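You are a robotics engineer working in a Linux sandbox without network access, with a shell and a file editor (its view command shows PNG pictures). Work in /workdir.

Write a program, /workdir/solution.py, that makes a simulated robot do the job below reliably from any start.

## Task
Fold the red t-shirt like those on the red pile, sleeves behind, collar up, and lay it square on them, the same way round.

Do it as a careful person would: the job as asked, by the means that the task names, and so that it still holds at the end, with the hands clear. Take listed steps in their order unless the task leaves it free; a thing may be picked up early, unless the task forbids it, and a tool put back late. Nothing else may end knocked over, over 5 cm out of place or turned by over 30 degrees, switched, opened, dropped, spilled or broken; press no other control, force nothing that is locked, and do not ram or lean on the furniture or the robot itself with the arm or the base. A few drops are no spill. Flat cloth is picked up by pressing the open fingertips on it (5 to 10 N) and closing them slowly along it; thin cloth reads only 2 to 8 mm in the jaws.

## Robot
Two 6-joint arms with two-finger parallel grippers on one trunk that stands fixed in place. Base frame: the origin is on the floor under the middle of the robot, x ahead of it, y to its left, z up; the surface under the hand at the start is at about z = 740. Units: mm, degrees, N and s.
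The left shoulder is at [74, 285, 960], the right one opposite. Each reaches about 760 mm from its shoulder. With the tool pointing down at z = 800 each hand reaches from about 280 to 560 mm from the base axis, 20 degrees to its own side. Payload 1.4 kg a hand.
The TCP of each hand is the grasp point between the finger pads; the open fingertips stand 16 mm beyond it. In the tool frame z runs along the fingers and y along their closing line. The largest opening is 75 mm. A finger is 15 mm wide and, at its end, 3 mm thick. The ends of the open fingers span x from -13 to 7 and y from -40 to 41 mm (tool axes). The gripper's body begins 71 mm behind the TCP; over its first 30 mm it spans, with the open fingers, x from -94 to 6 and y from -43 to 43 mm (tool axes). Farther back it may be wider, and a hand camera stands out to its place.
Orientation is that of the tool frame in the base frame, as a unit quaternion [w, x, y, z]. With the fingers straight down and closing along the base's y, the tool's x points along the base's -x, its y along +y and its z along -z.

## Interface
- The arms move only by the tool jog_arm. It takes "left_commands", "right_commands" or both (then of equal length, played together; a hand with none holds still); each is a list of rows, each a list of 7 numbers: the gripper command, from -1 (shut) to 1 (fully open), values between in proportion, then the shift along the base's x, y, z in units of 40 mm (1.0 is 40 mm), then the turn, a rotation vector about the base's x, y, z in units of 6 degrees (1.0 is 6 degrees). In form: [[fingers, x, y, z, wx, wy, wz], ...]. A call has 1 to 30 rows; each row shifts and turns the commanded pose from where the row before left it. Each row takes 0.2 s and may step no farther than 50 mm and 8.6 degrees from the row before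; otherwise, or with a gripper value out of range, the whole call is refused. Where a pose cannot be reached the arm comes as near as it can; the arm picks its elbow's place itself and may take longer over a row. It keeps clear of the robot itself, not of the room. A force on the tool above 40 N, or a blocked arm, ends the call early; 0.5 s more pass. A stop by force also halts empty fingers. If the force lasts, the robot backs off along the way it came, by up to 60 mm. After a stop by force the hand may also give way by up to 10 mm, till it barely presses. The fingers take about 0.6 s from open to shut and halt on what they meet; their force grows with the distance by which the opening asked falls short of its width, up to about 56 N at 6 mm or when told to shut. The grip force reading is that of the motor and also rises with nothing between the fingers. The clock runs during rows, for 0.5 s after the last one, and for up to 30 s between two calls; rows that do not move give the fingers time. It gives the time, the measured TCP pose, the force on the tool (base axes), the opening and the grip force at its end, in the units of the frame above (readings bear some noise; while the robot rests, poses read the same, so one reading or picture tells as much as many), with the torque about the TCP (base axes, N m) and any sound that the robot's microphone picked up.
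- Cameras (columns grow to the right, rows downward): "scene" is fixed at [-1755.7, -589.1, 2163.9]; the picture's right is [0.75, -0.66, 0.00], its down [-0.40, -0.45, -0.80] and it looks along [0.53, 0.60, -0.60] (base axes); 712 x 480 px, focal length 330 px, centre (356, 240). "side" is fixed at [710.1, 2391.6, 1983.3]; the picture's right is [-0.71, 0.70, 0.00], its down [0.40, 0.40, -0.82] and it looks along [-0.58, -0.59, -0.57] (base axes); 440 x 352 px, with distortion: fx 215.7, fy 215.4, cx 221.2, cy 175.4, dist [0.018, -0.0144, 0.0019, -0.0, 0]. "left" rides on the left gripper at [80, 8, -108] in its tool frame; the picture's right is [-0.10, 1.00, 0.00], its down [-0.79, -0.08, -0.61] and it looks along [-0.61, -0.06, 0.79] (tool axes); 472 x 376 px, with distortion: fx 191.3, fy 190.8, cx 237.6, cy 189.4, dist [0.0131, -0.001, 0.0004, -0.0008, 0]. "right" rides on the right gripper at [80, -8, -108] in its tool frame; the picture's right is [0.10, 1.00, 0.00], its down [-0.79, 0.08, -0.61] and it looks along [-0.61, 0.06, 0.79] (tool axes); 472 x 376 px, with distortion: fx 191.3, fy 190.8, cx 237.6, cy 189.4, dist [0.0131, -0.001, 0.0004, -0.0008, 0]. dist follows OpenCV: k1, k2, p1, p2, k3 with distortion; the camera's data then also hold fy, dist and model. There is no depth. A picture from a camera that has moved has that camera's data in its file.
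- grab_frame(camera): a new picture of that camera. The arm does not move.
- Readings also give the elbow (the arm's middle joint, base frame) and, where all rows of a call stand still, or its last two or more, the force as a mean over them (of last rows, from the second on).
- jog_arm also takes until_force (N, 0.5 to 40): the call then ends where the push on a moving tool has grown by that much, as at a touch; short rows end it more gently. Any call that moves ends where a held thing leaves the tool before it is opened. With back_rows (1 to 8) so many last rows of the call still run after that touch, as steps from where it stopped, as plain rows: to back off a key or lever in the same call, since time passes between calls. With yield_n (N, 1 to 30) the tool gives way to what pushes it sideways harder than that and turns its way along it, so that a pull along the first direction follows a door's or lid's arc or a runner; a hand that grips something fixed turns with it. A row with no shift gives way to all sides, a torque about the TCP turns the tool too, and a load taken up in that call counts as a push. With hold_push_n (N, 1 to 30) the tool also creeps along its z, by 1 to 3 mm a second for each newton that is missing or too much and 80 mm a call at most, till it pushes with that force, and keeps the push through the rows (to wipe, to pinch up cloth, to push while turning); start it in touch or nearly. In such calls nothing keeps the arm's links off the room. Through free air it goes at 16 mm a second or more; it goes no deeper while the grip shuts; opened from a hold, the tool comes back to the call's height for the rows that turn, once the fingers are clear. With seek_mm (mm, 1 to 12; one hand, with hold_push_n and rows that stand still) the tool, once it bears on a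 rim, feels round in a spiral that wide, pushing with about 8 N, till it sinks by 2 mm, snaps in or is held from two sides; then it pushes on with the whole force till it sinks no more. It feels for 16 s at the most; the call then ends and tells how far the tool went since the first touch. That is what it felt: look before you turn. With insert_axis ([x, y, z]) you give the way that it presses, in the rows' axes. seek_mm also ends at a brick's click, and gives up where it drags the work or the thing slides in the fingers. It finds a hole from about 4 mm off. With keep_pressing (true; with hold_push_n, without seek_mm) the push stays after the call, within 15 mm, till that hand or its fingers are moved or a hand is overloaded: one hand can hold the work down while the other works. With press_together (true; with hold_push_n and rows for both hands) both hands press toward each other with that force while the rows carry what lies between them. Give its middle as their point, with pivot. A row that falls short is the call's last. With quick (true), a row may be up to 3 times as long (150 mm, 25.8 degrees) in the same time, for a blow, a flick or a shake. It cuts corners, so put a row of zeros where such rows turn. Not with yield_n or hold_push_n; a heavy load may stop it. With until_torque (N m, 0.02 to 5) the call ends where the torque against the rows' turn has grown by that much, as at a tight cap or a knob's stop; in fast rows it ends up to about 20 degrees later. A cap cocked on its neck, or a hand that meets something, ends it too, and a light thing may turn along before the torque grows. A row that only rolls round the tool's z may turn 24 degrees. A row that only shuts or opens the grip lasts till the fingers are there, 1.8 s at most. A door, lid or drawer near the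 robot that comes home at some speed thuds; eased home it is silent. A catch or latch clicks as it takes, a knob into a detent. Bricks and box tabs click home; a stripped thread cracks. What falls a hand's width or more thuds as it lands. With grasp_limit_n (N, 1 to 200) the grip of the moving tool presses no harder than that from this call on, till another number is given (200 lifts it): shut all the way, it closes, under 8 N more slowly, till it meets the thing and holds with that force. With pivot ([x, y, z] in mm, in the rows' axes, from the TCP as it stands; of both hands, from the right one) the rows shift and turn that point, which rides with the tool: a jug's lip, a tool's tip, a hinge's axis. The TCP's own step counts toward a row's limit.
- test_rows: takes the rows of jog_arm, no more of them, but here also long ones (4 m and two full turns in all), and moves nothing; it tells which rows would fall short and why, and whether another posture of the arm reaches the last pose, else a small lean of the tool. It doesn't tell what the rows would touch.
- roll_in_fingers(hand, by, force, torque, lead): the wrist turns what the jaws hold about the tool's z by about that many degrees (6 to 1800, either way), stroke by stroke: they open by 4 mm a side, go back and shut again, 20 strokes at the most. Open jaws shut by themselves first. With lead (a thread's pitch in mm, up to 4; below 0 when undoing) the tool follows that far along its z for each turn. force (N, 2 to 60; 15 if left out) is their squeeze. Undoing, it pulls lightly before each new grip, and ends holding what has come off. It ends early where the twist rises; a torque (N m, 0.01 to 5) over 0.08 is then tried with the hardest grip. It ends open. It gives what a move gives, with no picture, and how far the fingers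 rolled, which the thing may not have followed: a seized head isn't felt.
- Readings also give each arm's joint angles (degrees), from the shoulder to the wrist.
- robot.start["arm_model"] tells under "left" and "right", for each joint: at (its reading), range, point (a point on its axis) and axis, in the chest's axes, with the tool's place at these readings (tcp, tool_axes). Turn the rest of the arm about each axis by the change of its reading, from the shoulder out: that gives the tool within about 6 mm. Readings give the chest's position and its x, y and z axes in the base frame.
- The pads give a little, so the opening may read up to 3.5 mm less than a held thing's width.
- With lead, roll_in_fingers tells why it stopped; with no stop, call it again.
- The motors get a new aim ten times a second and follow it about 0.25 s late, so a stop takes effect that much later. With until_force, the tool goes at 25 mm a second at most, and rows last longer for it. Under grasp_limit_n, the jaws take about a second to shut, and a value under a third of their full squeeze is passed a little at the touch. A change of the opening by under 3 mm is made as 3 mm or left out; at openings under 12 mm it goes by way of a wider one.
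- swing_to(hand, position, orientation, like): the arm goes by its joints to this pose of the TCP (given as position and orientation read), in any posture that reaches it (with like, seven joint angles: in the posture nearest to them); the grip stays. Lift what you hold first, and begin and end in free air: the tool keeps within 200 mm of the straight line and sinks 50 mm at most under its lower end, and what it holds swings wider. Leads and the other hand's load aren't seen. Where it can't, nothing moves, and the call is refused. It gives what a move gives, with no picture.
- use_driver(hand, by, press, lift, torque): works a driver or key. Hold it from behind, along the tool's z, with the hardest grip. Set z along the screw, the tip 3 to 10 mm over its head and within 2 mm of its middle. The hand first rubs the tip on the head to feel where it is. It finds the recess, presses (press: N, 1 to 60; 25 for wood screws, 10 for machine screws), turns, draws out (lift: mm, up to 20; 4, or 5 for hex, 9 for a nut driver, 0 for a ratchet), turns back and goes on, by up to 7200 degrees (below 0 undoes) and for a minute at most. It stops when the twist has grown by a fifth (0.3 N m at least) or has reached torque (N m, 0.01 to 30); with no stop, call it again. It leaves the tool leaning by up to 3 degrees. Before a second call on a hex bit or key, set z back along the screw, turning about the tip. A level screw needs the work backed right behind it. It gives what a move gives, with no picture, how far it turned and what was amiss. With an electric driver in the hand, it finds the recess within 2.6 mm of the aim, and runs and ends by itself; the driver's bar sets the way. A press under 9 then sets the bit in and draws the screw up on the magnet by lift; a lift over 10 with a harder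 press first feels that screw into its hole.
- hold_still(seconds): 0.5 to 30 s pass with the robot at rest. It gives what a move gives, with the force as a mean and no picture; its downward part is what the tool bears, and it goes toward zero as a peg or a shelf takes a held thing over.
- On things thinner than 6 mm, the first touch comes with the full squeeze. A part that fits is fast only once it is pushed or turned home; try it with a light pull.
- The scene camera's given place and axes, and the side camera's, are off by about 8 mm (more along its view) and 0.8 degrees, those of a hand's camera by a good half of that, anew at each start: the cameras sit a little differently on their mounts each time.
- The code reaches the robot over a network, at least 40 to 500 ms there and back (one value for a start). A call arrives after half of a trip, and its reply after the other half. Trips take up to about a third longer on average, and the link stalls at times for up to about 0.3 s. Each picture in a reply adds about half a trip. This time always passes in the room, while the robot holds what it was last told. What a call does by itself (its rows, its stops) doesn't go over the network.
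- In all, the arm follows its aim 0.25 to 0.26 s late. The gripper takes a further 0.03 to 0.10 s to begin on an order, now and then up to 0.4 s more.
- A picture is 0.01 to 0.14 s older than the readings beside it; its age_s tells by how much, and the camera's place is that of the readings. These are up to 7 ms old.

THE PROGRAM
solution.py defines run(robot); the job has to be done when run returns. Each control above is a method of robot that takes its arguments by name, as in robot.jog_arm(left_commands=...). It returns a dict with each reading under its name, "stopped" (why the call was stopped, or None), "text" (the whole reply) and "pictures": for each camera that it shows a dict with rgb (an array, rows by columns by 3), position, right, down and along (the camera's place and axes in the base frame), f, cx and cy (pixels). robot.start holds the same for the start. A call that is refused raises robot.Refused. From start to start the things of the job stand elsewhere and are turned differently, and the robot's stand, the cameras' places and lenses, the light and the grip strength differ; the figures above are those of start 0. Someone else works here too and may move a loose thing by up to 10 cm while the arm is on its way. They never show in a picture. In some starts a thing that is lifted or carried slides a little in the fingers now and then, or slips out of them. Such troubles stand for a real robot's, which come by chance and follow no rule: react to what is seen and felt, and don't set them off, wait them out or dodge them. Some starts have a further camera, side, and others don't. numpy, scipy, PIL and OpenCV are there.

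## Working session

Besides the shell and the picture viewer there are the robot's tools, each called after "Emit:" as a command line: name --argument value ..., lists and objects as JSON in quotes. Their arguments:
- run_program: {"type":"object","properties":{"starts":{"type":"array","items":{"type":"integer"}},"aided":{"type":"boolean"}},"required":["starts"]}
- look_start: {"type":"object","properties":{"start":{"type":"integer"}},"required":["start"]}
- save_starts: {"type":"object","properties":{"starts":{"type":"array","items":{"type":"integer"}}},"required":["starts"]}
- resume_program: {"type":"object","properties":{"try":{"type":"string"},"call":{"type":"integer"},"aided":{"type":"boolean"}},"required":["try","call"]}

Start 0 reads:
time: 0.0
left_position: [272.4, 29.1, 964.8]
left_orientation: [0.003, 0.002, 1.0, 0.0]
left_force: [0.0, 0.5, 0.5]
left_torque: [0.02, -0.02, -0.02]
left_gripper_width: 75.0
left_grasp_force: 0.0
left_joint angles: [46.7, 22.2, 0.0, 81.3, 76.2, 90.3, 46.6]
left_elbow: [142.1, 213.2, 1203.9]
right_position: [325.0, -223.0, 963.8]
right_orientation: [-0.002, 0.001, 1.0, 0.003]
right_force: [-0.2, 0.4, -1.1]
right_torque: [0.01, 0.01, 0.01]
right_gripper_width: 75.0
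right_grasp_force: 0.1
right_joint angles: [13.8, 10.3, 0.0, 97.0, 72.8, 89.6, 13.9]
right_elbow: [125.0, -284.0, 1220.2]
chest position: [-0.0, 0.0, 960.0]
chest axes: [[1.0, -0.0004, 0.0], [0.0004, 1.0, 0.0], [0.0, 0.0, 1.0]]
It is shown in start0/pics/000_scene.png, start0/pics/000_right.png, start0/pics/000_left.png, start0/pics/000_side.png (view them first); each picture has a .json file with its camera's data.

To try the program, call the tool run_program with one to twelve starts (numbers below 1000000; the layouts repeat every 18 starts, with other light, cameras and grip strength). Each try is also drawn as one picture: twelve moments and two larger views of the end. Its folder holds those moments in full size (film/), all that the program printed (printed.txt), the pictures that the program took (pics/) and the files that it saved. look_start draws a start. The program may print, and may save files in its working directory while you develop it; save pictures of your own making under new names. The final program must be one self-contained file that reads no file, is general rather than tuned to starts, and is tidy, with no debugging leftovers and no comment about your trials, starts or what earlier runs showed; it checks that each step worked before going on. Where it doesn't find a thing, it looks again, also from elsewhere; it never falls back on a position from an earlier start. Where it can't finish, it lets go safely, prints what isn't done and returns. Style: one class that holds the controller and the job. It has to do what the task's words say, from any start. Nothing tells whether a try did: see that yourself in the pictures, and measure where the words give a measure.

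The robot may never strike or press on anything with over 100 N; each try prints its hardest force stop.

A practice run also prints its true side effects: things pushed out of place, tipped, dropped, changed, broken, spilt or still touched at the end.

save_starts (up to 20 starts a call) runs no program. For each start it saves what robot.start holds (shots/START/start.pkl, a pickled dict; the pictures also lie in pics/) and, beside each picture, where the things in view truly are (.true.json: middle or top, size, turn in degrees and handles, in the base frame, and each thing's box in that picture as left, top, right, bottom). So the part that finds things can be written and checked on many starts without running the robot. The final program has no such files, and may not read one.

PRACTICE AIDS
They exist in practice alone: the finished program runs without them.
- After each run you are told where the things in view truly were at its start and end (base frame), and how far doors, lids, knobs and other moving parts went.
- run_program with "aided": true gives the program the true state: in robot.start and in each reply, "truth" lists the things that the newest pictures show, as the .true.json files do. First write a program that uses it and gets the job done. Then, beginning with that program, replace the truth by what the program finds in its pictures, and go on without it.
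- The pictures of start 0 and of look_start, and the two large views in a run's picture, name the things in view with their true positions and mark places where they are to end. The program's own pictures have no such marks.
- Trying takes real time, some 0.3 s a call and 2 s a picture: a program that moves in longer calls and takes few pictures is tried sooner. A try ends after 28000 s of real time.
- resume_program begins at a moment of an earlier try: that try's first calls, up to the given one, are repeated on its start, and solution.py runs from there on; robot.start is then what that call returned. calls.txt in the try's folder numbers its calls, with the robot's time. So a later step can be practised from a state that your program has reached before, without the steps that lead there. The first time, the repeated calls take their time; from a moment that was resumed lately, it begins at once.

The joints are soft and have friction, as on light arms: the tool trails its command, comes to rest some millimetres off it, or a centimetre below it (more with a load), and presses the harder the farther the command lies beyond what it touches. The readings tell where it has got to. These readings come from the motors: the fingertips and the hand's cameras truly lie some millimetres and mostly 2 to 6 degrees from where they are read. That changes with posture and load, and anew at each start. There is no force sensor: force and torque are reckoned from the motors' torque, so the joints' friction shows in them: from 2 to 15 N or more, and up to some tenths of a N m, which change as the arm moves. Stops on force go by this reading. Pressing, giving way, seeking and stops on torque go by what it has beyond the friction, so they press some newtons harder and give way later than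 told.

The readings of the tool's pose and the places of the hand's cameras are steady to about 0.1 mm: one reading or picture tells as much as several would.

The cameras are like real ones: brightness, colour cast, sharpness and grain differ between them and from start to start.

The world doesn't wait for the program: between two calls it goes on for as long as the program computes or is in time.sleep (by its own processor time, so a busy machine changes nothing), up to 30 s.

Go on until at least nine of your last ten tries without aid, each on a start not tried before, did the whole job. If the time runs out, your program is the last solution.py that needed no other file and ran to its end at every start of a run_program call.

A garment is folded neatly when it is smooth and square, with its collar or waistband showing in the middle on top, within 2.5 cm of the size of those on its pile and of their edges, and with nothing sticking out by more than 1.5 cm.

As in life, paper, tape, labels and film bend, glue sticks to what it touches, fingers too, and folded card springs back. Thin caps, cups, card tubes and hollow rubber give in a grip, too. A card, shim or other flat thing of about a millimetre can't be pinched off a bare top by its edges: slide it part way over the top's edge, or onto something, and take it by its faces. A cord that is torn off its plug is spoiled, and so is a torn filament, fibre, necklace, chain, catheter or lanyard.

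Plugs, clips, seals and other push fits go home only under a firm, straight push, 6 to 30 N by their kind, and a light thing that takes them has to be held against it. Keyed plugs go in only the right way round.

```bash
cd /workdir; ls -laR . | head -50; cat start0/pics/*.json; nproc; free -g; python3 -c "import cv2, scipy, numpy; print(cv2.__version__, scipy.__version__, numpy.__version__)"
```

```text
.:
total 16
drwxr-xr-x  4 agent agent 4096 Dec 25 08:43 .
drwxr-xr-x 22 root  root  4096 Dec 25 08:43 ..
drwxr-xr-x  2 agent agent 4096 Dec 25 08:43 pics
drwxr-xr-x  3 agent agent 4096 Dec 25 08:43 start0

./pics:
total 8
drwxr-xr-x 2 agent agent 4096 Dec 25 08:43 .
drwxr-xr-x 4 agent agent 4096 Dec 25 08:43 ..

./start0:
total 12
drwxr-xr-x 3 agent agent 4096 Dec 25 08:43 .
drwxr-xr-x 4 agent agent 4096 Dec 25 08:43 ..
drwxr-xr-x 2 agent agent 4096 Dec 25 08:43 pics

./start0/pics:
total 1240
drwxr-xr-x 2 agent agent   4096 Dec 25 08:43 .
drwxr-xr-x 3 agent agent   4096 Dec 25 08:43 ..
-rw-r--r-- 1 agent agent    273 Jan  1  1970 000_left.json
-rw-r--r-- 1 agent agent 200840 Jan  1  1970 000_left.png
-rw-r--r-- 1 agent agent    273 Jan  1  1970 000_right.json
-rw-r--r-- 1 agent agent 243545 Jan  1  1970 000_right.png
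-rw-r--r-- 1 agent agent    198 Jan  1  1970 000_scene.json
-rw-r--r-- 1 agent agent 532553 Jan  1  1970 000_scene.png
-rw-r--r-- 1 agent agent    270 Jan  1  1970 000_side.json
-rw-r--r-- 1 agent agent 256863 Jan  1  1970 000_side.png
{"position": [193.4, 35.3, 1071.1], "right": [0.0998, 0.995, 0.0006], "down": [0.7817, -0.0788, 0.6187], "along": [0.6156, -0.0613, -0.7856], "f": 191.3, "cx": 237.6, "cy": 189.4, "fy": 190.8, "dist": [0.0131, -0.001, 0.0004, -0.0008, 0], "model": "radial", "age_s": 0.033}{"position": [244.9, -232.9, 1072.9], "right": [-0.0966, 0.9953, 0.0063], "down": [0.7883, 0.0727, 0.6109], "along": [0.6075, 0.064, -0.7917], "f": 191.3, "cx": 237.6, "cy": 189.4, "fy": 190.8, "dist": [0.0131, -0.001, 0.0004, -0.0008, 0], "model": "radial", "age_s": 0.05}{"position": [-1755.7, -589.1, 2163.9], "right": [0.7471, -0.6647, 0.0], "down": [-0.399, -0.4484, -0.7998], "along": [0.5316, 0.5976, -0.6002], "f": 329.5, "cx": 356.0, "cy": 240.0, "age_s": 0.122}{"position": [710.1, 2391.6, 1983.3], "right": [-0.711, 0.7032, 0.0], "down": [0.399, 0.4034, -0.8235], "along": [-0.5791, -0.5855, -0.5673], "f": 215.7, "cx": 221.2, "cy": 175.4, "fy": 215.4, "dist": [0.018, -0.0144, 0.0019, -0.0, 0], "model": "radial", "age_s": 0.058}2
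               total        used        free      shared  buff/cache   available
Mem:               3           0           3           0           0           3
Swap:              0           0           0
4.12.0 1.16.1 2.3.5
```

View /workdir/start0/pics/000_scene.png

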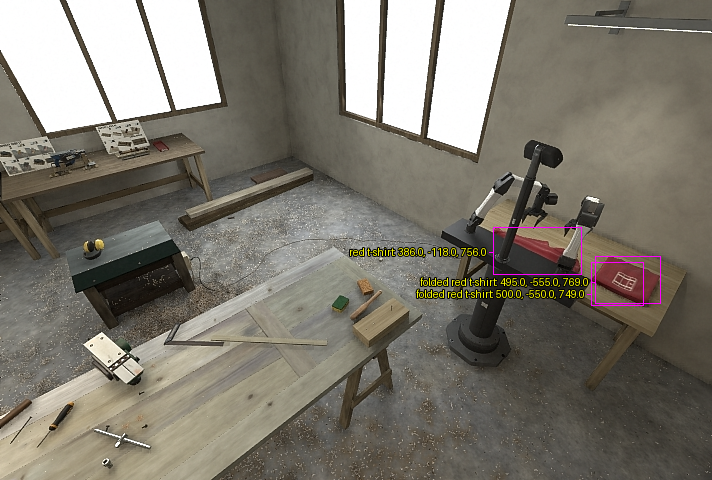

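View /workdir/start0/pics/000_right.png

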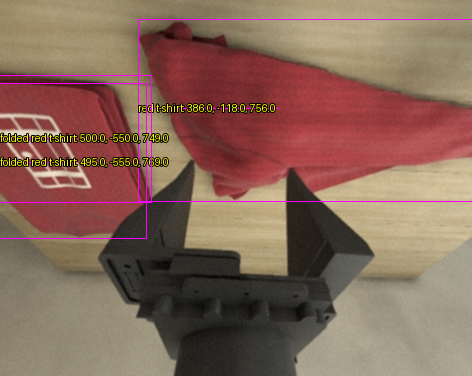

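View /workdir/start0/pics/000_left.png

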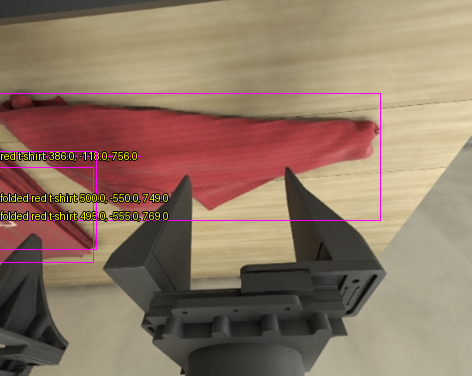

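View /workdir/start0/pics/000_side.png

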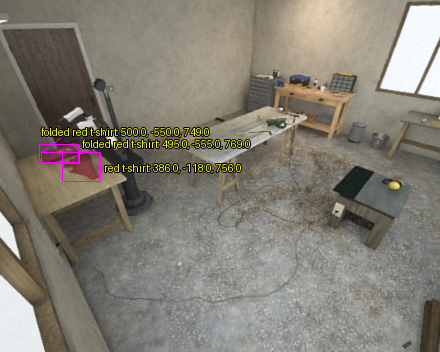

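Emit:
save_starts --starts '[0,1,2,3,4,5,6,7,8,9,10,11,12,13,14,15,16,17]'

```text
shots/0: start.pkl, pics/000_scene.true.json, pics/000_right.true.json, pics/000_left.true.json, pics/000_side.true.json
shots/1: start.pkl, pics/000_scene.true.json, pics/000_right.true.json, pics/000_left.true.json, pics/000_side.true.json
shots/2: start.pkl, pics/000_scene.true.json, pics/000_right.true.json, pics/000_left.true.json, pics/000_side.true.json
shots/3: start.pkl, pics/000_scene.true.json, pics/000_right.true.json, pics/000_left.true.json, pics/000_side.true.json
shots/4: start.pkl, pics/000_scene.true.json, pics/000_right.true.json, pics/000_left.true.json, pics/000_side.true.json
shots/5: start.pkl, pics/000_scene.true.json, pics/000_right.true.json, pics/000_left.true.json, pics/000_side.true.json
shots/6: start.pkl, pics/000_scene.true.json, pics/000_right.true.json, pics/000_left.true.json, pics/000_side.true.json
shots/7: start.pkl, pics/000_scene.true.json, pics/000_right.true.json, pics/000_left.true.json, pics/000_side.true.json
shots/8: start.pkl, pics/000_scene.true.json, pics/000_right.true.json, pics/000_left.true.json, pics/000_side.true.json
shots/9: start.pkl, pics/000_scene.true.json, pics/000_right.true.json, pics/000_left.true.json, pics/000_side.true.json
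shots/10: start.pkl, pics/000_scene.true.json, pics/000_right.true.json, pics/000_left.true.json, pics/000_side.true.json
shots/11: start.pkl, pics/000_scene.true.json, pics/000_right.true.json, pics/000_left.true.json, pics/000_side.true.json
shots/12: start.pkl, pics/000_scene.true.json, pics/000_right.true.json, pics/000_left.true.json, pics/000_side.true.json
shots/13: start.pkl, pics/000_scene.true.json, pics/000_right.true.json, pics/000_left.true.json, pics/000_side.true.json
shots/14: start.pkl, pics/000_scene.true.json, pics/000_right.true.json, pics/000_left.true.json, pics/000_side.true.json
shots/15: start.pkl, pics/000_scene.true.json, pics/000_right.true.json, pics/000_left.true.json, pics/000_side.true.json
shots/16: start.pkl, pics/000_scene.true.json, pics/000_right.true.json, pics/000_left.true.json, pics/000_side.true.json
shots/17: start.pkl, pics/000_scene.true.json, pics/000_right.true.json, pics/000_left.true.json, pics/000_side.true.json
```

```bash
cd /workdir; ls shots/0 shots/0/pics; cat shots/0/pics/000_scene.true.json; echo; python3 -c "
import pickle
s=pickle.load(open('shots/0/start.pkl','rb'))
for k,v in s.items():
    if k=='pictures':
        for c,p in v.items(): print(c,{kk:(vv.shape if kk=='rgb' else vv) for kk,vv in p.items()})
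    else: print(k,':',v)
"; pip list 2>/dev/null; which gcc g++ cc clang
```

```text
shots/0:
pics
start.pkl

shots/0/pics:
000_left.json
000_left.png
000_left.true.json
000_right.json
000_right.png
000_right.true.json
000_scene.json
000_scene.png
000_scene.true.json
000_side.json
000_side.png
000_side.true.json
{"time_s": 0.0, "things": [{"name": "red t-shirt", "centre": [386.0, -118.0, 756.0], "corners": [[520.0, -264.0, 755.0], [393.0, 279.0, 747.0], [342.0, 268.0, 753.0], [250.0, -356.0, 755.0]], "top_z": 799.0, "own_corners": [[383.0, 272.0, 743.0], [523.0, -69.0, 742.0], [523.0, -199.0, 741.0], [453.0, -269.0, 741.0]], "lies_open": 0.33, "neck": [242.0, -311.0, 746.0], "box": [493, 227, 581, 274]}, {"name": "folded red t-shirt", "centre": [495.0, -555.0, 769.0], "size": [286.0, 372.0, 20.0], "yaw": -88.0, "tilt": 0, "foot_top_z": [760.0, 779.0], "box": [595, 256, 660, 303]}, {"name": "folded red t-shirt", "centre": [500.0, -550.0, 749.0], "size": [286.0, 372.0, 20.0], "yaw": -90.0, "tilt": 0, "foot_top_z": [736.0, 762.0], "box": [591, 262, 643, 305]}]}
stopped : None
text : time: 0.0
left_position: [272.4, 29.1, 964.8]
left_orientation: [0.003, 0.002, 1.0, 0.0]
left_force: [0.0, 0.5, 0.5]
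left_torque: [0.02, -0.02, -0.02]
left_gripper_width: 75.0
left_grasp_force: 0.0
left_joint angles: [46.7, 22.2, 0.0, 81.3, 76.2, 90.3, 46.6]
left_elbow: [142.1, 213.2, 1203.9]
right_position: [325.0, -223.0, 963.8]
right_orientation: [-0.002, 0.001, 1.0, 0.003]
right_force: [-0.2, 0.4, -1.1]
right_torque: [0.01, 0.01, 0.01]
right_gripper_width: 75.0
right_grasp_force: 0.1
right_joint angles: [13.8, 10.3, 0.0, 97.0, 72.8, 89.6, 13.9]
right_elbow: [125.0, -284.0, 1220.2]
chest position: [-0.0, 0.0, 960.0]
chest axes: [[1.0, -0.0004, 0.0], [0.0004, 1.0, 0.0], [0.0, 0.0, 1.0]]
time : 0.0
left_position : [272.4, 29.1, 964.8]
left_orientation : [0.003, 0.002, 1.0, 0.0]
left_force : [0.0, 0.5, 0.5]
left_torque : [0.02, -0.02, -0.02]
left_gripper_width : 75.0
left_grasp_force : 0.0
left_joint angles : [46.7, 22.2, 0.0, 81.3, 76.2, 90.3, 46.6]
left_elbow : [142.1, 213.2, 1203.9]
right_position : [325.0, -223.0, 963.8]
right_orientation : [-0.002, 0.001, 1.0, 0.003]
right_force : [-0.2, 0.4, -1.1]
right_torque : [0.01, 0.01, 0.01]
right_gripper_width : 75.0
right_grasp_force : 0.1
right_joint angles : [13.8, 10.3, 0.0, 97.0, 72.8, 89.6, 13.9]
right_elbow : [125.0, -284.0, 1220.2]
chest position : [-0.0, 0.0, 960.0]
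chest axes : [[1.0, -0.0004, 0.0], [0.0004, 1.0, 0.0], [0.0, 0.0, 1.0]]
scene {'position': array([-1755.7,  -589.1,  2163.9]), 'right': array([ 0.7471, -0.6647,  0.    ]), 'down': array([-0.399 , -0.4484, -0.7998]), 'along': array([ 0.5316,  0.5976, -0.6002]), 'f': 329.5, 'cx': 356.0, 'cy': 240.0, 'age_s': 0.122, 'rgb': (480, 712, 3)}
right {'position': array([ 244.9, -232.9, 1072.9]), 'right': array([-0.0966,  0.9953,  0.0063]), 'down': array([0.7883, 0.0727, 0.6109]), 'along': array([ 0.6075,  0.064 , -0.7917]), 'f': 191.3, 'cx': 237.6, 'cy': 189.4, 'fy': 190.8, 'dist': array([ 0.0131, -0.001 ,  0.0004, -0.0008,  0.    ]), 'model': 'radial', 'age_s': 0.05, 'rgb': (376, 472, 3)}
left {'position': array([ 193.4,   35.3, 1071.1]), 'right': array([9.98e-02, 9.95e-01, 6.00e-04]), 'down': array([ 0.7817, -0.0788,  0.6187]), 'along': array([ 0.6156, -0.0613, -0.7856]), 'f': 191.3, 'cx': 237.6, 'cy': 189.4, 'fy': 190.8, 'dist': array([ 0.0131, -0.001 ,  0.0004, -0.0008,  0.    ]), 'model': 'radial', 'age_s': 0.033, 'rgb': (376, 472, 3)}
side {'position': array([ 710.1, 2391.6, 1983.3]), 'right': array([-0.711 ,  0.7032,  0.    ]), 'down': array([ 0.399 ,  0.4034, -0.8235]), 'along': array([-0.5791, -0.5855, -0.5673]), 'f': 215.7, 'cx': 221.2, 'cy': 175.4, 'fy': 215.4, 'dist': array([ 0.018 , -0.0144,  0.0019, -0.    ,  0.    ]), 'model': 'radial', 'age_s': 0.058, 'rgb': (352, 440, 3)}
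arm_model : {'left': {'at': [46.72, 22.18, 0.0, 81.31, 76.2, 90.31, 46.55], 'range': [[-148.0, 173.0], [-88.0, 118.0], [0.0, 0.0], [2.0, 175.0], [-88.0, 88.0], [2.0, 178.0], [-118.0, 118.0]], 'point': [[60.0, 300.0, -40.9], [73.7, 285.4, 0.0], [73.7, 285.4, 0.0], [142.0, 212.8, 244.5], [314.9, 29.2, 245.6], [342.3, 0.2, 171.8], [315.5, 28.9, 136.3]], 'axis': [[0.0, 0.0, -1.0], [0.728, 0.6855, 0.0], [0.0, 0.0, 0.0], [0.728, 0.6855, 0.0], [0.728, 0.6855, 0.0], [0.6855, -0.728, 0.0052], [-0.0076, 0.0001, 1.0]], 'slides': [False, False, False, False, False, False, False], 'tcp': [272.5, 29.1, 5.0], 'tool_axes': [[-1.0, 0.0029, -0.0076], [0.0029, 1.0, 0.0], [0.0076, -0.0001, -1.0]]}, 'right': {'at': [13.78, 10.3, 0.0, 97.01, 72.76, 89.62, 13.87], 'range': [[-148.0, 173.0], [-88.0, 118.0], [0.0, 0.0], [2.0, 175.0], [-88.0, 88.0], [2.0, 178.0], [-118.0, 118.0]], 'point': [[60.0, -300.0, -40.9], [79.4, -295.2, 0.0], [79.4, -295.2, 0.0], [125.3, -284.0, 259.7], [369.8, -224.0, 244.1], [408.1, -214.6, 170.1], [369.6, -223.8, 134.8]], 'axis': [[0.0, 0.0, 1.0], [-0.2382, 0.9712, 0.0], [0.0, 0.0, 0.0], [-0.2382, 0.9712, 0.0], [-0.2382, 0.9712, 0.0], [-0.9712, -0.2382, 0.0012], [-0.0027, 0.0061, -1.0]], 'slides': [False, False, False, False, False, False, False], 'tcp': [325.2, -223.0, 4.0], 'tool_axes': [[-1.0, 0.0016, 0.0028], [0.0016, 1.0, 0.0061], [-0.0027, 0.0061, -1.0]]}}which: no gcc in (/usr/local/sbin:/usr/local/bin:/usr/sbin:/usr/bin:/sbin:/bin)
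which: no g++ in (/usr/local/sbin:/usr/local/bin:/usr/sbin:/usr/bin:/sbin:/bin)
which: no cc in (/usr/local/sbin:/usr/local/bin:/usr/sbin:/usr/bin:/sbin:/bin)
which: no clang in (/usr/local/sbin:/usr/local/bin:/usr/sbin:/usr/bin:/sbin:/bin)
```

```bash
cd /workdir; python3 -c "
import pickle,json,glob
for i in range(18):
    s=pickle.load(open(f'shots/{i}/start.pkl','rb'))
    print(i,list(s['pictures']),s['left_position'],s['right_position'],s['chest position'], s['pictures']['scene']['position'], s['pictures']['scene']['f'],s['pictures']['scene']['rgb'].shape, s['pictures']['left']['f'],s['pictures']['left']['rgb'].shape)
    seen={}
    for f in glob.glob(f'shots/{i}/pics/*.true.json'):
        t=json.load(open(f))
        for o in (t if isinstance(t,list) else t.get('things',[])):
            o=dict(o); o.pop('box',None)
            seen[json.dumps(o)]=1
    for k in seen: print('    ',k)
"
```

```text
0 ['scene', 'right', 'left', 'side'] [272.4, 29.1, 964.8] [325.0, -223.0, 963.8] [-0.0, 0.0, 960.0] [-1755.7  -589.1  2163.9] 329.5 (480, 712, 3) 191.3 (376, 472, 3)
     {"name": "red t-shirt", "centre": [386.0, -118.0, 756.0], "corners": [[520.0, -264.0, 755.0], [393.0, 279.0, 747.0], [342.0, 268.0, 753.0], [250.0, -356.0, 755.0]], "top_z": 799.0, "own_corners": [[383.0, 272.0, 743.0], [523.0, -69.0, 742.0], [523.0, -199.0, 741.0], [453.0, -269.0, 741.0]], "lies_open": 0.33, "neck": [242.0, -311.0, 746.0]}
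     {"name": "folded red t-shirt", "centre": [495.0, -555.0, 769.0], "size": [286.0, 372.0, 20.0], "yaw": -88.0, "tilt": 0, "foot_top_z": [760.0, 779.0]}
     {"name": "folded red t-shirt", "centre": [500.0, -550.0, 749.0], "size": [286.0, 372.0, 20.0], "yaw": -90.0, "tilt": 0, "foot_top_z": [736.0, 762.0]}
1 ['scene', 'right', 'left', 'side'] [323.2, 225.9, 963.2] [270.0, -42.2, 963.0] [0.1, -0.0, 960.1] [ 862.  2115.3 2140.1] 325.1 (480, 712, 3) 191.3 (376, 472, 3)
     {"name": "red t-shirt", "centre": [389.0, 81.0, 756.0], "corners": [[284.0, -172.0, 755.0], [540.0, -46.0, 755.0], [345.0, 475.0, 747.0], [296.0, 458.0, 753.0]], "top_z": 799.0, "own_corners": [[336.0, 467.0, 743.0], [519.0, 147.0, 742.0], [535.0, 19.0, 741.0], [475.0, -60.0, 741.0]], "lies_open": 0.32, "neck": [271.0, -129.0, 746.0]}
     {"name": "folded red t-shirt", "centre": [426.0, -353.0, 769.0], "size": [286.0, 372.0, 20.0], "yaw": -98.0, "tilt": 0, "foot_top_z": [760.0, 779.0]}
     {"name": "folded red t-shirt", "centre": [431.0, -353.0, 749.0], "size": [286.0, 372.0, 20.0], "yaw": -100.0, "tilt": 0, "foot_top_z": [736.0, 762.0]}
2 ['scene', 'right', 'left', 'side'] [265.1, 64.9, 965.0] [298.5, -147.9, 1014.5] [-0.0, -0.1, 960.1] [-2015.5  -494.9  2031.3] 337.9 (480, 712, 3) 191.3 (376, 472, 3)
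     {"name": "red t-shirt", "centre": [413.0, -25.0, 756.0], "corners": [[507.0, -199.0, 755.0], [518.0, 357.0, 747.0], [466.0, 360.0, 753.0], [222.0, -222.0, 755.0]], "top_z": 799.0, "own_corners": [[507.0, 354.0, 743.0], [558.0, -12.0, 742.0], [526.0, -137.0, 741.0], [441.0, -188.0, 741.0]], "lies_open": 0.33, "neck": [225.0, -177.0, 746.0]}
3 ['scene', 'right', 'left', 'side'] [303.6, 137.8, 964.1] [305.9, -134.6, 964.3] [-0.0, -0.1, 960.0] [ 702.2 2296.2 2145.3] 343.9 (480, 712, 3) 191.3 (376, 472, 3)
     {"name": "red t-shirt", "centre": [391.0, 7.0, 756.0], "corners": [[536.0, -128.0, 755.0], [367.0, 403.0, 747.0], [316.0, 389.0, 753.0], [274.0, -241.0, 755.0]], "top_z": 799.0, "own_corners": [[357.0, 395.0, 743.0], [524.0, 67.0, 742.0], [534.0, -62.0, 741.0], [470.0, -138.0, 741.0]], "lies_open": 0.32, "neck": [263.0, -197.0, 746.0]}
     {"name": "folded red t-shirt", "centre": [464.0, -454.0, 769.0], "size": [286.0, 372.0, 20.0], "yaw": -88.0, "tilt": 0, "foot_top_z": [760.0, 779.0]}
     {"name": "folded red t-shirt", "centre": [470.0, -449.0, 749.0], "size": [286.0, 372.0, 20.0], "yaw": -91.0, "tilt": 0, "foot_top_z": [736.0, 762.0]}
4 ['scene', 'right', 'left', 'side'] [269.0, 55.1, 964.0] [287.9, -170.2, 1013.9] [-0.1, -0.1, 960.1] [-2538.   -591.6  2036.3] 417.5 (480, 712, 3) 191.3 (376, 472, 3)
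     {"name": "red t-shirt", "centre": [418.0, -73.0, 756.0], "corners": [[528.0, -238.0, 755.0], [486.0, 318.0, 747.0], [434.0, 316.0, 753.0], [247.0, -287.0, 755.0]], "top_z": 799.0, "own_corners": [[475.0, 313.0, 743.0], [561.0, -46.0, 742.0], [541.0, -174.0, 741.0], [461.0, -233.0, 741.0]], "lies_open": 0.33, "neck": [246.0, -242.0, 746.0]}
     {"name": "folded red t-shirt", "centre": [417.0, -497.0, 769.0], "size": [286.0, 372.0, 20.0], "yaw": -99.0, "tilt": 0, "foot_top_z": [760.0, 779.0]}
     {"name": "folded red t-shirt", "centre": [421.0, -495.0, 749.0], "size": [286.0, 372.0, 20.0], "yaw": -102.0, "tilt": 0, "foot_top_z": [736.0, 762.0]}
5 ['scene', 'right', 'left', 'side'] [272.0, 24.2, 964.6] [322.0, -228.3, 964.0] [0.1, 0.0, 960.0] [-2248.8  2218.4  2311.5] 306.1 (480, 712, 3) 191.3 (376, 472, 3)
     {"name": "red t-shirt", "centre": [408.0, -116.0, 756.0], "corners": [[554.0, -249.0, 755.0], [380.0, 280.0, 747.0], [330.0, 265.0, 753.0], [293.0, -365.0, 755.0]], "top_z": 799.0, "own_corners": [[370.0, 272.0, 743.0], [540.0, -55.0, 742.0], [551.0, -184.0, 741.0], [488.0, -261.0, 741.0]], "lies_open": 0.33, "neck": [281.0, -321.0, 746.0]}
     {"name": "folded red t-shirt", "centre": [413.0, -582.0, 769.0], "size": [286.0, 372.0, 20.0], "yaw": -82.0, "tilt": 0, "foot_top_z": [760.0, 779.0]}
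     {"name": "folded red t-shirt", "centre": [416.0, -570.0, 749.0], "size": [286.0, 372.0, 20.0], "yaw": -84.0, "tilt": 0, "foot_top_z": [736.0, 762.0]}
6 ['scene', 'right', 'left', 'side'] [299.8, 147.1, 964.3] [257.7, -87.3, 1015.8] [0.0, -0.2, 959.9] [-2915.4   148.7  2119.8] 463.2 (480, 712, 3) 191.3 (376, 472, 3)
     {"name": "red t-shirt", "centre": [451.0, 92.0, 756.0], "corners": [[596.0, -43.0, 755.0], [427.0, 488.0, 747.0], [376.0, 474.0, 753.0], [334.0, -156.0, 755.0]], "top_z": 799.0, "own_corners": [[417.0, 480.0, 743.0], [584.0, 152.0, 742.0], [594.0, 23.0, 741.0], [530.0, -53.0, 741.0]], "lies_open": 0.33, "neck": [323.0, -112.0, 746.0]}
7 ['scene', 'right', 'left', 'side'] [329.0, 219.9, 990.4] [268.3, -45.3, 963.9] [0.0, -0.0, 960.0] [-2242.   -243.7  1884.7] 350.8 (480, 712, 3) 191.3 (376, 472, 3)
     {"name": "red t-shirt", "centre": [462.0, 115.0, 756.0], "corners": [[595.0, -31.0, 755.0], [471.0, 512.0, 747.0], [419.0, 501.0, 753.0], [325.0, -122.0, 755.0]], "top_z": 799.0, "own_corners": [[461.0, 505.0, 743.0], [600.0, 163.0, 742.0], [599.0, 34.0, 741.0], [529.0, -36.0, 741.0]], "lies_open": 0.33, "neck": [317.0, -78.0, 746.0]}
     {"name": "folded red t-shirt", "centre": [477.0, -374.0, 769.0], "size": [286.0, 372.0, 20.0], "yaw": -85.0, "tilt": 0, "foot_top_z": [760.0, 779.0]}
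     {"name": "folded red t-shirt", "centre": [480.0, -365.0, 749.0], "size": [286.0, 372.0, 20.0], "yaw": -87.0, "tilt": 0, "foot_top_z": [736.0, 762.0]}
8 ['scene', 'right', 'left', 'side'] [304.3, 140.1, 964.6] [347.9, -186.6, 963.4] [0.0, 0.0, 960.0] [ 789.1 2721.9 1540.6] 360.7 (480, 712, 3) 191.3 (376, 472, 3)
     {"name": "red t-shirt", "centre": [425.0, 5.0, 756.0], "corners": [[575.0, -124.0, 755.0], [386.0, 400.0, 747.0], [336.0, 384.0, 753.0], [317.0, -247.0, 755.0]], "top_z": 799.0, "own_corners": [[377.0, 392.0, 743.0], [556.0, 69.0, 742.0], [570.0, -59.0, 741.0], [509.0, -137.0, 741.0]], "lies_open": 0.32, "neck": [304.0, -204.0, 746.0]}
     {"name": "folded red t-shirt", "centre": [406.0, -487.0, 769.0], "size": [286.0, 372.0, 20.0], "yaw": -83.0, "tilt": 0, "foot_top_z": [760.0, 779.0]}
     {"name": "folded red t-shirt", "centre": [409.0, -476.0, 749.0], "size": [286.0, 372.0, 20.0], "yaw": -85.0, "tilt": 0, "foot_top_z": [736.0, 762.0]}
9 ['scene', 'right', 'left', 'side'] [264.7, 65.9, 964.8] [329.8, -216.7, 963.7] [0.2, 0.2, 960.0] [ 584.4 2697.9 1895.3] 376.5 (480, 712, 3) 191.3 (376, 472, 3)
     {"name": "red t-shirt", "centre": [493.0, -38.0, 756.0], "corners": [[598.0, -206.0, 755.0], [573.0, 350.0, 747.0], [521.0, 350.0, 753.0], [315.0, -247.0, 755.0]], "top_z": 799.0, "own_corners": [[562.0, 346.0, 743.0], [637.0, -15.0, 742.0], [613.0, -142.0, 741.0], [531.0, -199.0, 741.0]], "lies_open": 0.32, "neck": [316.0, -201.0, 746.0]}
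     {"name": "folded red t-shirt", "centre": [561.0, -520.0, 769.0], "size": [286.0, 372.0, 20.0], "yaw": -91.0, "tilt": 0, "foot_top_z": [760.0, 779.0]}
     {"name": "folded red t-shirt", "centre": [567.0, -519.0, 749.0], "size": [286.0, 372.0, 20.0], "yaw": -94.0, "tilt": 0, "foot_top_z": [736.0, 762.0]}
10 ['scene', 'right', 'left', 'side'] [297.1, 148.9, 963.9] [345.3, -189.7, 963.4] [0.1, 0.2, 960.1] [ 725.7 2962.1 1076. ] 370.1 (480, 712, 3) 191.3 (376, 472, 3)
     {"name": "red t-shirt", "centre": [421.0, 18.0, 756.0], "corners": [[546.0, -136.0, 755.0], [453.0, 413.0, 747.0], [401.0, 406.0, 753.0], [270.0, -211.0, 755.0]], "top_z": 799.0, "own_corners": [[442.0, 407.0, 743.0], [561.0, 58.0, 742.0], [553.0, -71.0, 741.0], [479.0, -137.0, 741.0]], "lies_open": 0.32, "neck": [265.0, -166.0, 746.0]}
     {"name": "folded red t-shirt", "centre": [486.0, -451.0, 769.0], "size": [286.0, 372.0, 20.0], "yaw": -71.0, "tilt": 0, "foot_top_z": [760.0, 779.0]}
     {"name": "folded red t-shirt", "centre": [486.0, -448.0, 749.0], "size": [286.0, 372.0, 20.0], "yaw": -74.0, "tilt": 0, "foot_top_z": [736.0, 762.0]}
11 ['scene', 'right', 'left', 'side'] [265.6, 63.2, 965.1] [300.6, -144.3, 963.8] [-0.1, -0.1, 960.2] [ 618.3 2186.7 2301.5] 348.7 (480, 712, 3) 191.3 (376, 472, 3)
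     {"name": "red t-shirt", "centre": [459.0, -65.0, 756.0], "corners": [[555.0, -238.0, 755.0], [558.0, 319.0, 747.0], [506.0, 321.0, 753.0], [271.0, -265.0, 755.0]], "top_z": 799.0, "own_corners": [[547.0, 315.0, 743.0], [604.0, -49.0, 742.0], [574.0, -175.0, 741.0], [489.0, -228.0, 741.0]], "lies_open": 0.33, "neck": [274.0, -219.0, 746.0]}
12 ['scene', 'right', 'left', 'side'] [297.3, 151.5, 1024.8] [313.3, -113.7, 963.8] [0.0, 0.0, 960.0] [ 837.7 2605.5 1643.9] 350.4 (480, 712, 3) 191.3 (376, 472, 3)
     {"name": "red t-shirt", "centre": [399.0, -39.0, 756.0], "corners": [[524.0, -192.0, 755.0], [429.0, 357.0, 747.0], [377.0, 349.0, 753.0], [249.0, -269.0, 755.0]], "top_z": 799.0, "own_corners": [[419.0, 350.0, 743.0], [539.0, 2.0, 742.0], [531.0, -127.0, 741.0], [457.0, -194.0, 741.0]], "lies_open": 0.33, "neck": [244.0, -224.0, 746.0]}
     {"name": "folded red t-shirt", "centre": [423.0, -475.0, 769.0], "size": [286.0, 372.0, 20.0], "yaw": -85.0, "tilt": 0, "foot_top_z": [760.0, 779.0]}
     {"name": "folded red t-shirt", "centre": [426.0, -466.0, 749.0], "size": [286.0, 372.0, 20.0], "yaw": -87.0, "tilt": 0, "foot_top_z": [736.0, 762.0]}
13 ['scene', 'right', 'left', 'side'] [285.5, 171.6, 1019.2] [266.3, -57.6, 963.7] [0.0, 0.0, 959.9] [-2832.6  1406.   2078.2] 417.0 (480, 712, 3) 191.3 (376, 472, 3)
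     {"name": "red t-shirt", "centre": [424.0, 45.0, 756.0], "corners": [[535.0, -119.0, 755.0], [490.0, 436.0, 747.0], [438.0, 434.0, 753.0], [254.0, -170.0, 755.0]], "top_z": 799.0, "own_corners": [[479.0, 431.0, 743.0], [567.0, 73.0, 742.0], [548.0, -55.0, 741.0], [468.0, -114.0, 741.0]], "lies_open": 0.33, "neck": [253.0, -125.0, 746.0]}
14 ['scene', 'right', 'left', 'side'] [314.9, 110.5, 964.3] [347.2, -186.1, 963.4] [-0.0, -0.0, 960.1] [-2566.3  1740.4  2308.2] 349.9 (480, 712, 3) 191.3 (376, 472, 3)
     {"name": "red t-shirt", "centre": [429.0, -25.0, 756.0], "corners": [[518.0, -202.0, 755.0], [545.0, 354.0, 747.0], [493.0, 359.0, 753.0], [233.0, -216.0, 755.0]], "top_z": 799.0, "own_corners": [[533.0, 351.0, 743.0], [575.0, -16.0, 742.0], [539.0, -140.0, 741.0], [452.0, -189.0, 741.0]], "lies_open": 0.33, "neck": [237.0, -171.0, 746.0]}
     {"name": "folded red t-shirt", "centre": [426.0, -471.0, 769.0], "size": [286.0, 372.0, 20.0], "yaw": -86.0, "tilt": 0, "foot_top_z": [760.0, 779.0]}
     {"name": "folded red t-shirt", "centre": [430.0, -464.0, 749.0], "size": [286.0, 372.0, 20.0], "yaw": -89.0, "tilt": 0, "foot_top_z": [736.0, 762.0]}
15 ['scene', 'right', 'left', 'side'] [267.2, 54.0, 965.5] [326.3, -222.5, 1004.4] [-0.1, -0.0, 959.8] [ 308.2 2666.2 2144.6] 389.7 (480, 712, 3) 191.3 (376, 472, 3)
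     {"name": "red t-shirt", "centre": [387.0, -48.0, 756.0], "corners": [[512.0, -201.0, 755.0], [416.0, 348.0, 747.0], [365.0, 340.0, 753.0], [238.0, -278.0, 755.0]], "top_z": 799.0, "own_corners": [[406.0, 342.0, 743.0], [527.0, -7.0, 742.0], [519.0, -136.0, 741.0], [446.0, -203.0, 741.0]], "lies_open": 0.33, "neck": [232.0, -233.0, 746.0]}
     {"name": "folded red t-shirt", "centre": [477.0, -548.0, 769.0], "size": [286.0, 372.0, 20.0], "yaw": -86.0, "tilt": 0, "foot_top_z": [760.0, 779.0]}
     {"name": "folded red t-shirt", "centre": [481.0, -541.0, 749.0], "size": [286.0, 372.0, 20.0], "yaw": -89.0, "tilt": 0, "foot_top_z": [736.0, 762.0]}
16 ['scene', 'right', 'left', 'side'] [262.5, 78.4, 1003.6] [295.1, -155.8, 1020.3] [-0.2, 0.1, 959.9] [ 663.6 3002.5 1144.3] 371.7 (480, 712, 3) 191.3 (376, 472, 3)
     {"name": "red t-shirt", "centre": [400.0, -3.0, 756.0], "corners": [[307.0, -261.0, 755.0], [557.0, -124.0, 755.0], [339.0, 389.0, 747.0], [290.0, 370.0, 753.0]], "top_z": 799.0, "own_corners": [[330.0, 381.0, 743.0], [527.0, 69.0, 742.0], [549.0, -59.0, 741.0], [492.0, -140.0, 741.0]], "lies_open": 0.33, "neck": [291.0, -218.0, 746.0]}
     {"name": "folded red t-shirt", "centre": [399.0, -439.0, 769.0], "size": [286.0, 372.0, 20.0], "yaw": -95.0, "tilt": 0, "foot_top_z": [760.0, 779.0]}
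     {"name": "folded red t-shirt", "centre": [404.0, -442.0, 749.0], "size": [286.0, 372.0, 20.0], "yaw": -97.0, "tilt": 0, "foot_top_z": [736.0, 762.0]}
17 ['scene', 'right', 'left', 'side'] [321.0, 229.1, 963.1] [264.4, -64.8, 964.0] [-0.1, 0.0, 960.0] [-2600.7  -215.7  2151.3] 427.5 (480, 712, 3) 191.3 (376, 472, 3)
     {"name": "red t-shirt", "centre": [473.0, 101.0, 756.0], "corners": [[613.0, -39.0, 755.0], [463.0, 498.0, 747.0], [412.0, 485.0, 753.0], [347.0, -143.0, 755.0]], "top_z": 799.0, "own_corners": [[453.0, 490.0, 743.0], [608.0, 156.0, 742.0], [613.0, 26.0, 741.0], [547.0, -47.0, 741.0]], "lies_open": 0.33, "neck": [337.0, -98.0, 746.0]}
     {"name": "folded red t-shirt", "centre": [491.0, -362.0, 769.0], "size": [286.0, 372.0, 20.0], "yaw": -86.0, "tilt": 0, "foot_top_z": [760.0, 779.0]}
     {"name": "folded red t-shirt", "centre": [495.0, -355.0, 749.0], "size": [286.0, 372.0, 20.0], "yaw": -89.0, "tilt": 0, "foot_top_z": [736.0, 762.0]}
```

```bash
cd /workdir; mkdir -p v; python3 -c "
import pickle,numpy as np,cv2
for part in range(2):
  rows=[]
  for i in range(part*9,part*9+9):
    s=pickle.load(open(f'shots/{i}/start.pkl','rb'))
    im=s['pictures']['scene']['rgb'].copy()
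    cv2.putText(im,str(i),(5,25),0,1,(255,0,0),2)
    rows.append(im)
  g=np.vstack([np.hstack(rows[k:k+3]) for k in (0,3,6)])
  cv2.imwrite(f'v/scenes{part}.png',g[...,::-1])
rows=[]
for i in range(12):
    s=pickle.load(open(f'shots/{i}/start.pkl','rb'))
    im=np.hstack([s['pictures'][c]['rgb'] for c in ('right','left')]).copy()
    cv2.putText(im,str(i),(5,25),0,1,(255,0,0),2)
    rows.append(im)
g=np.vstack([np.hstack(rows[k:k+2]) for k in range(0,10,2)])
cv2.imwrite(f'v/hands.png',g[...,::-1])
"
```

```text
(no output)
```

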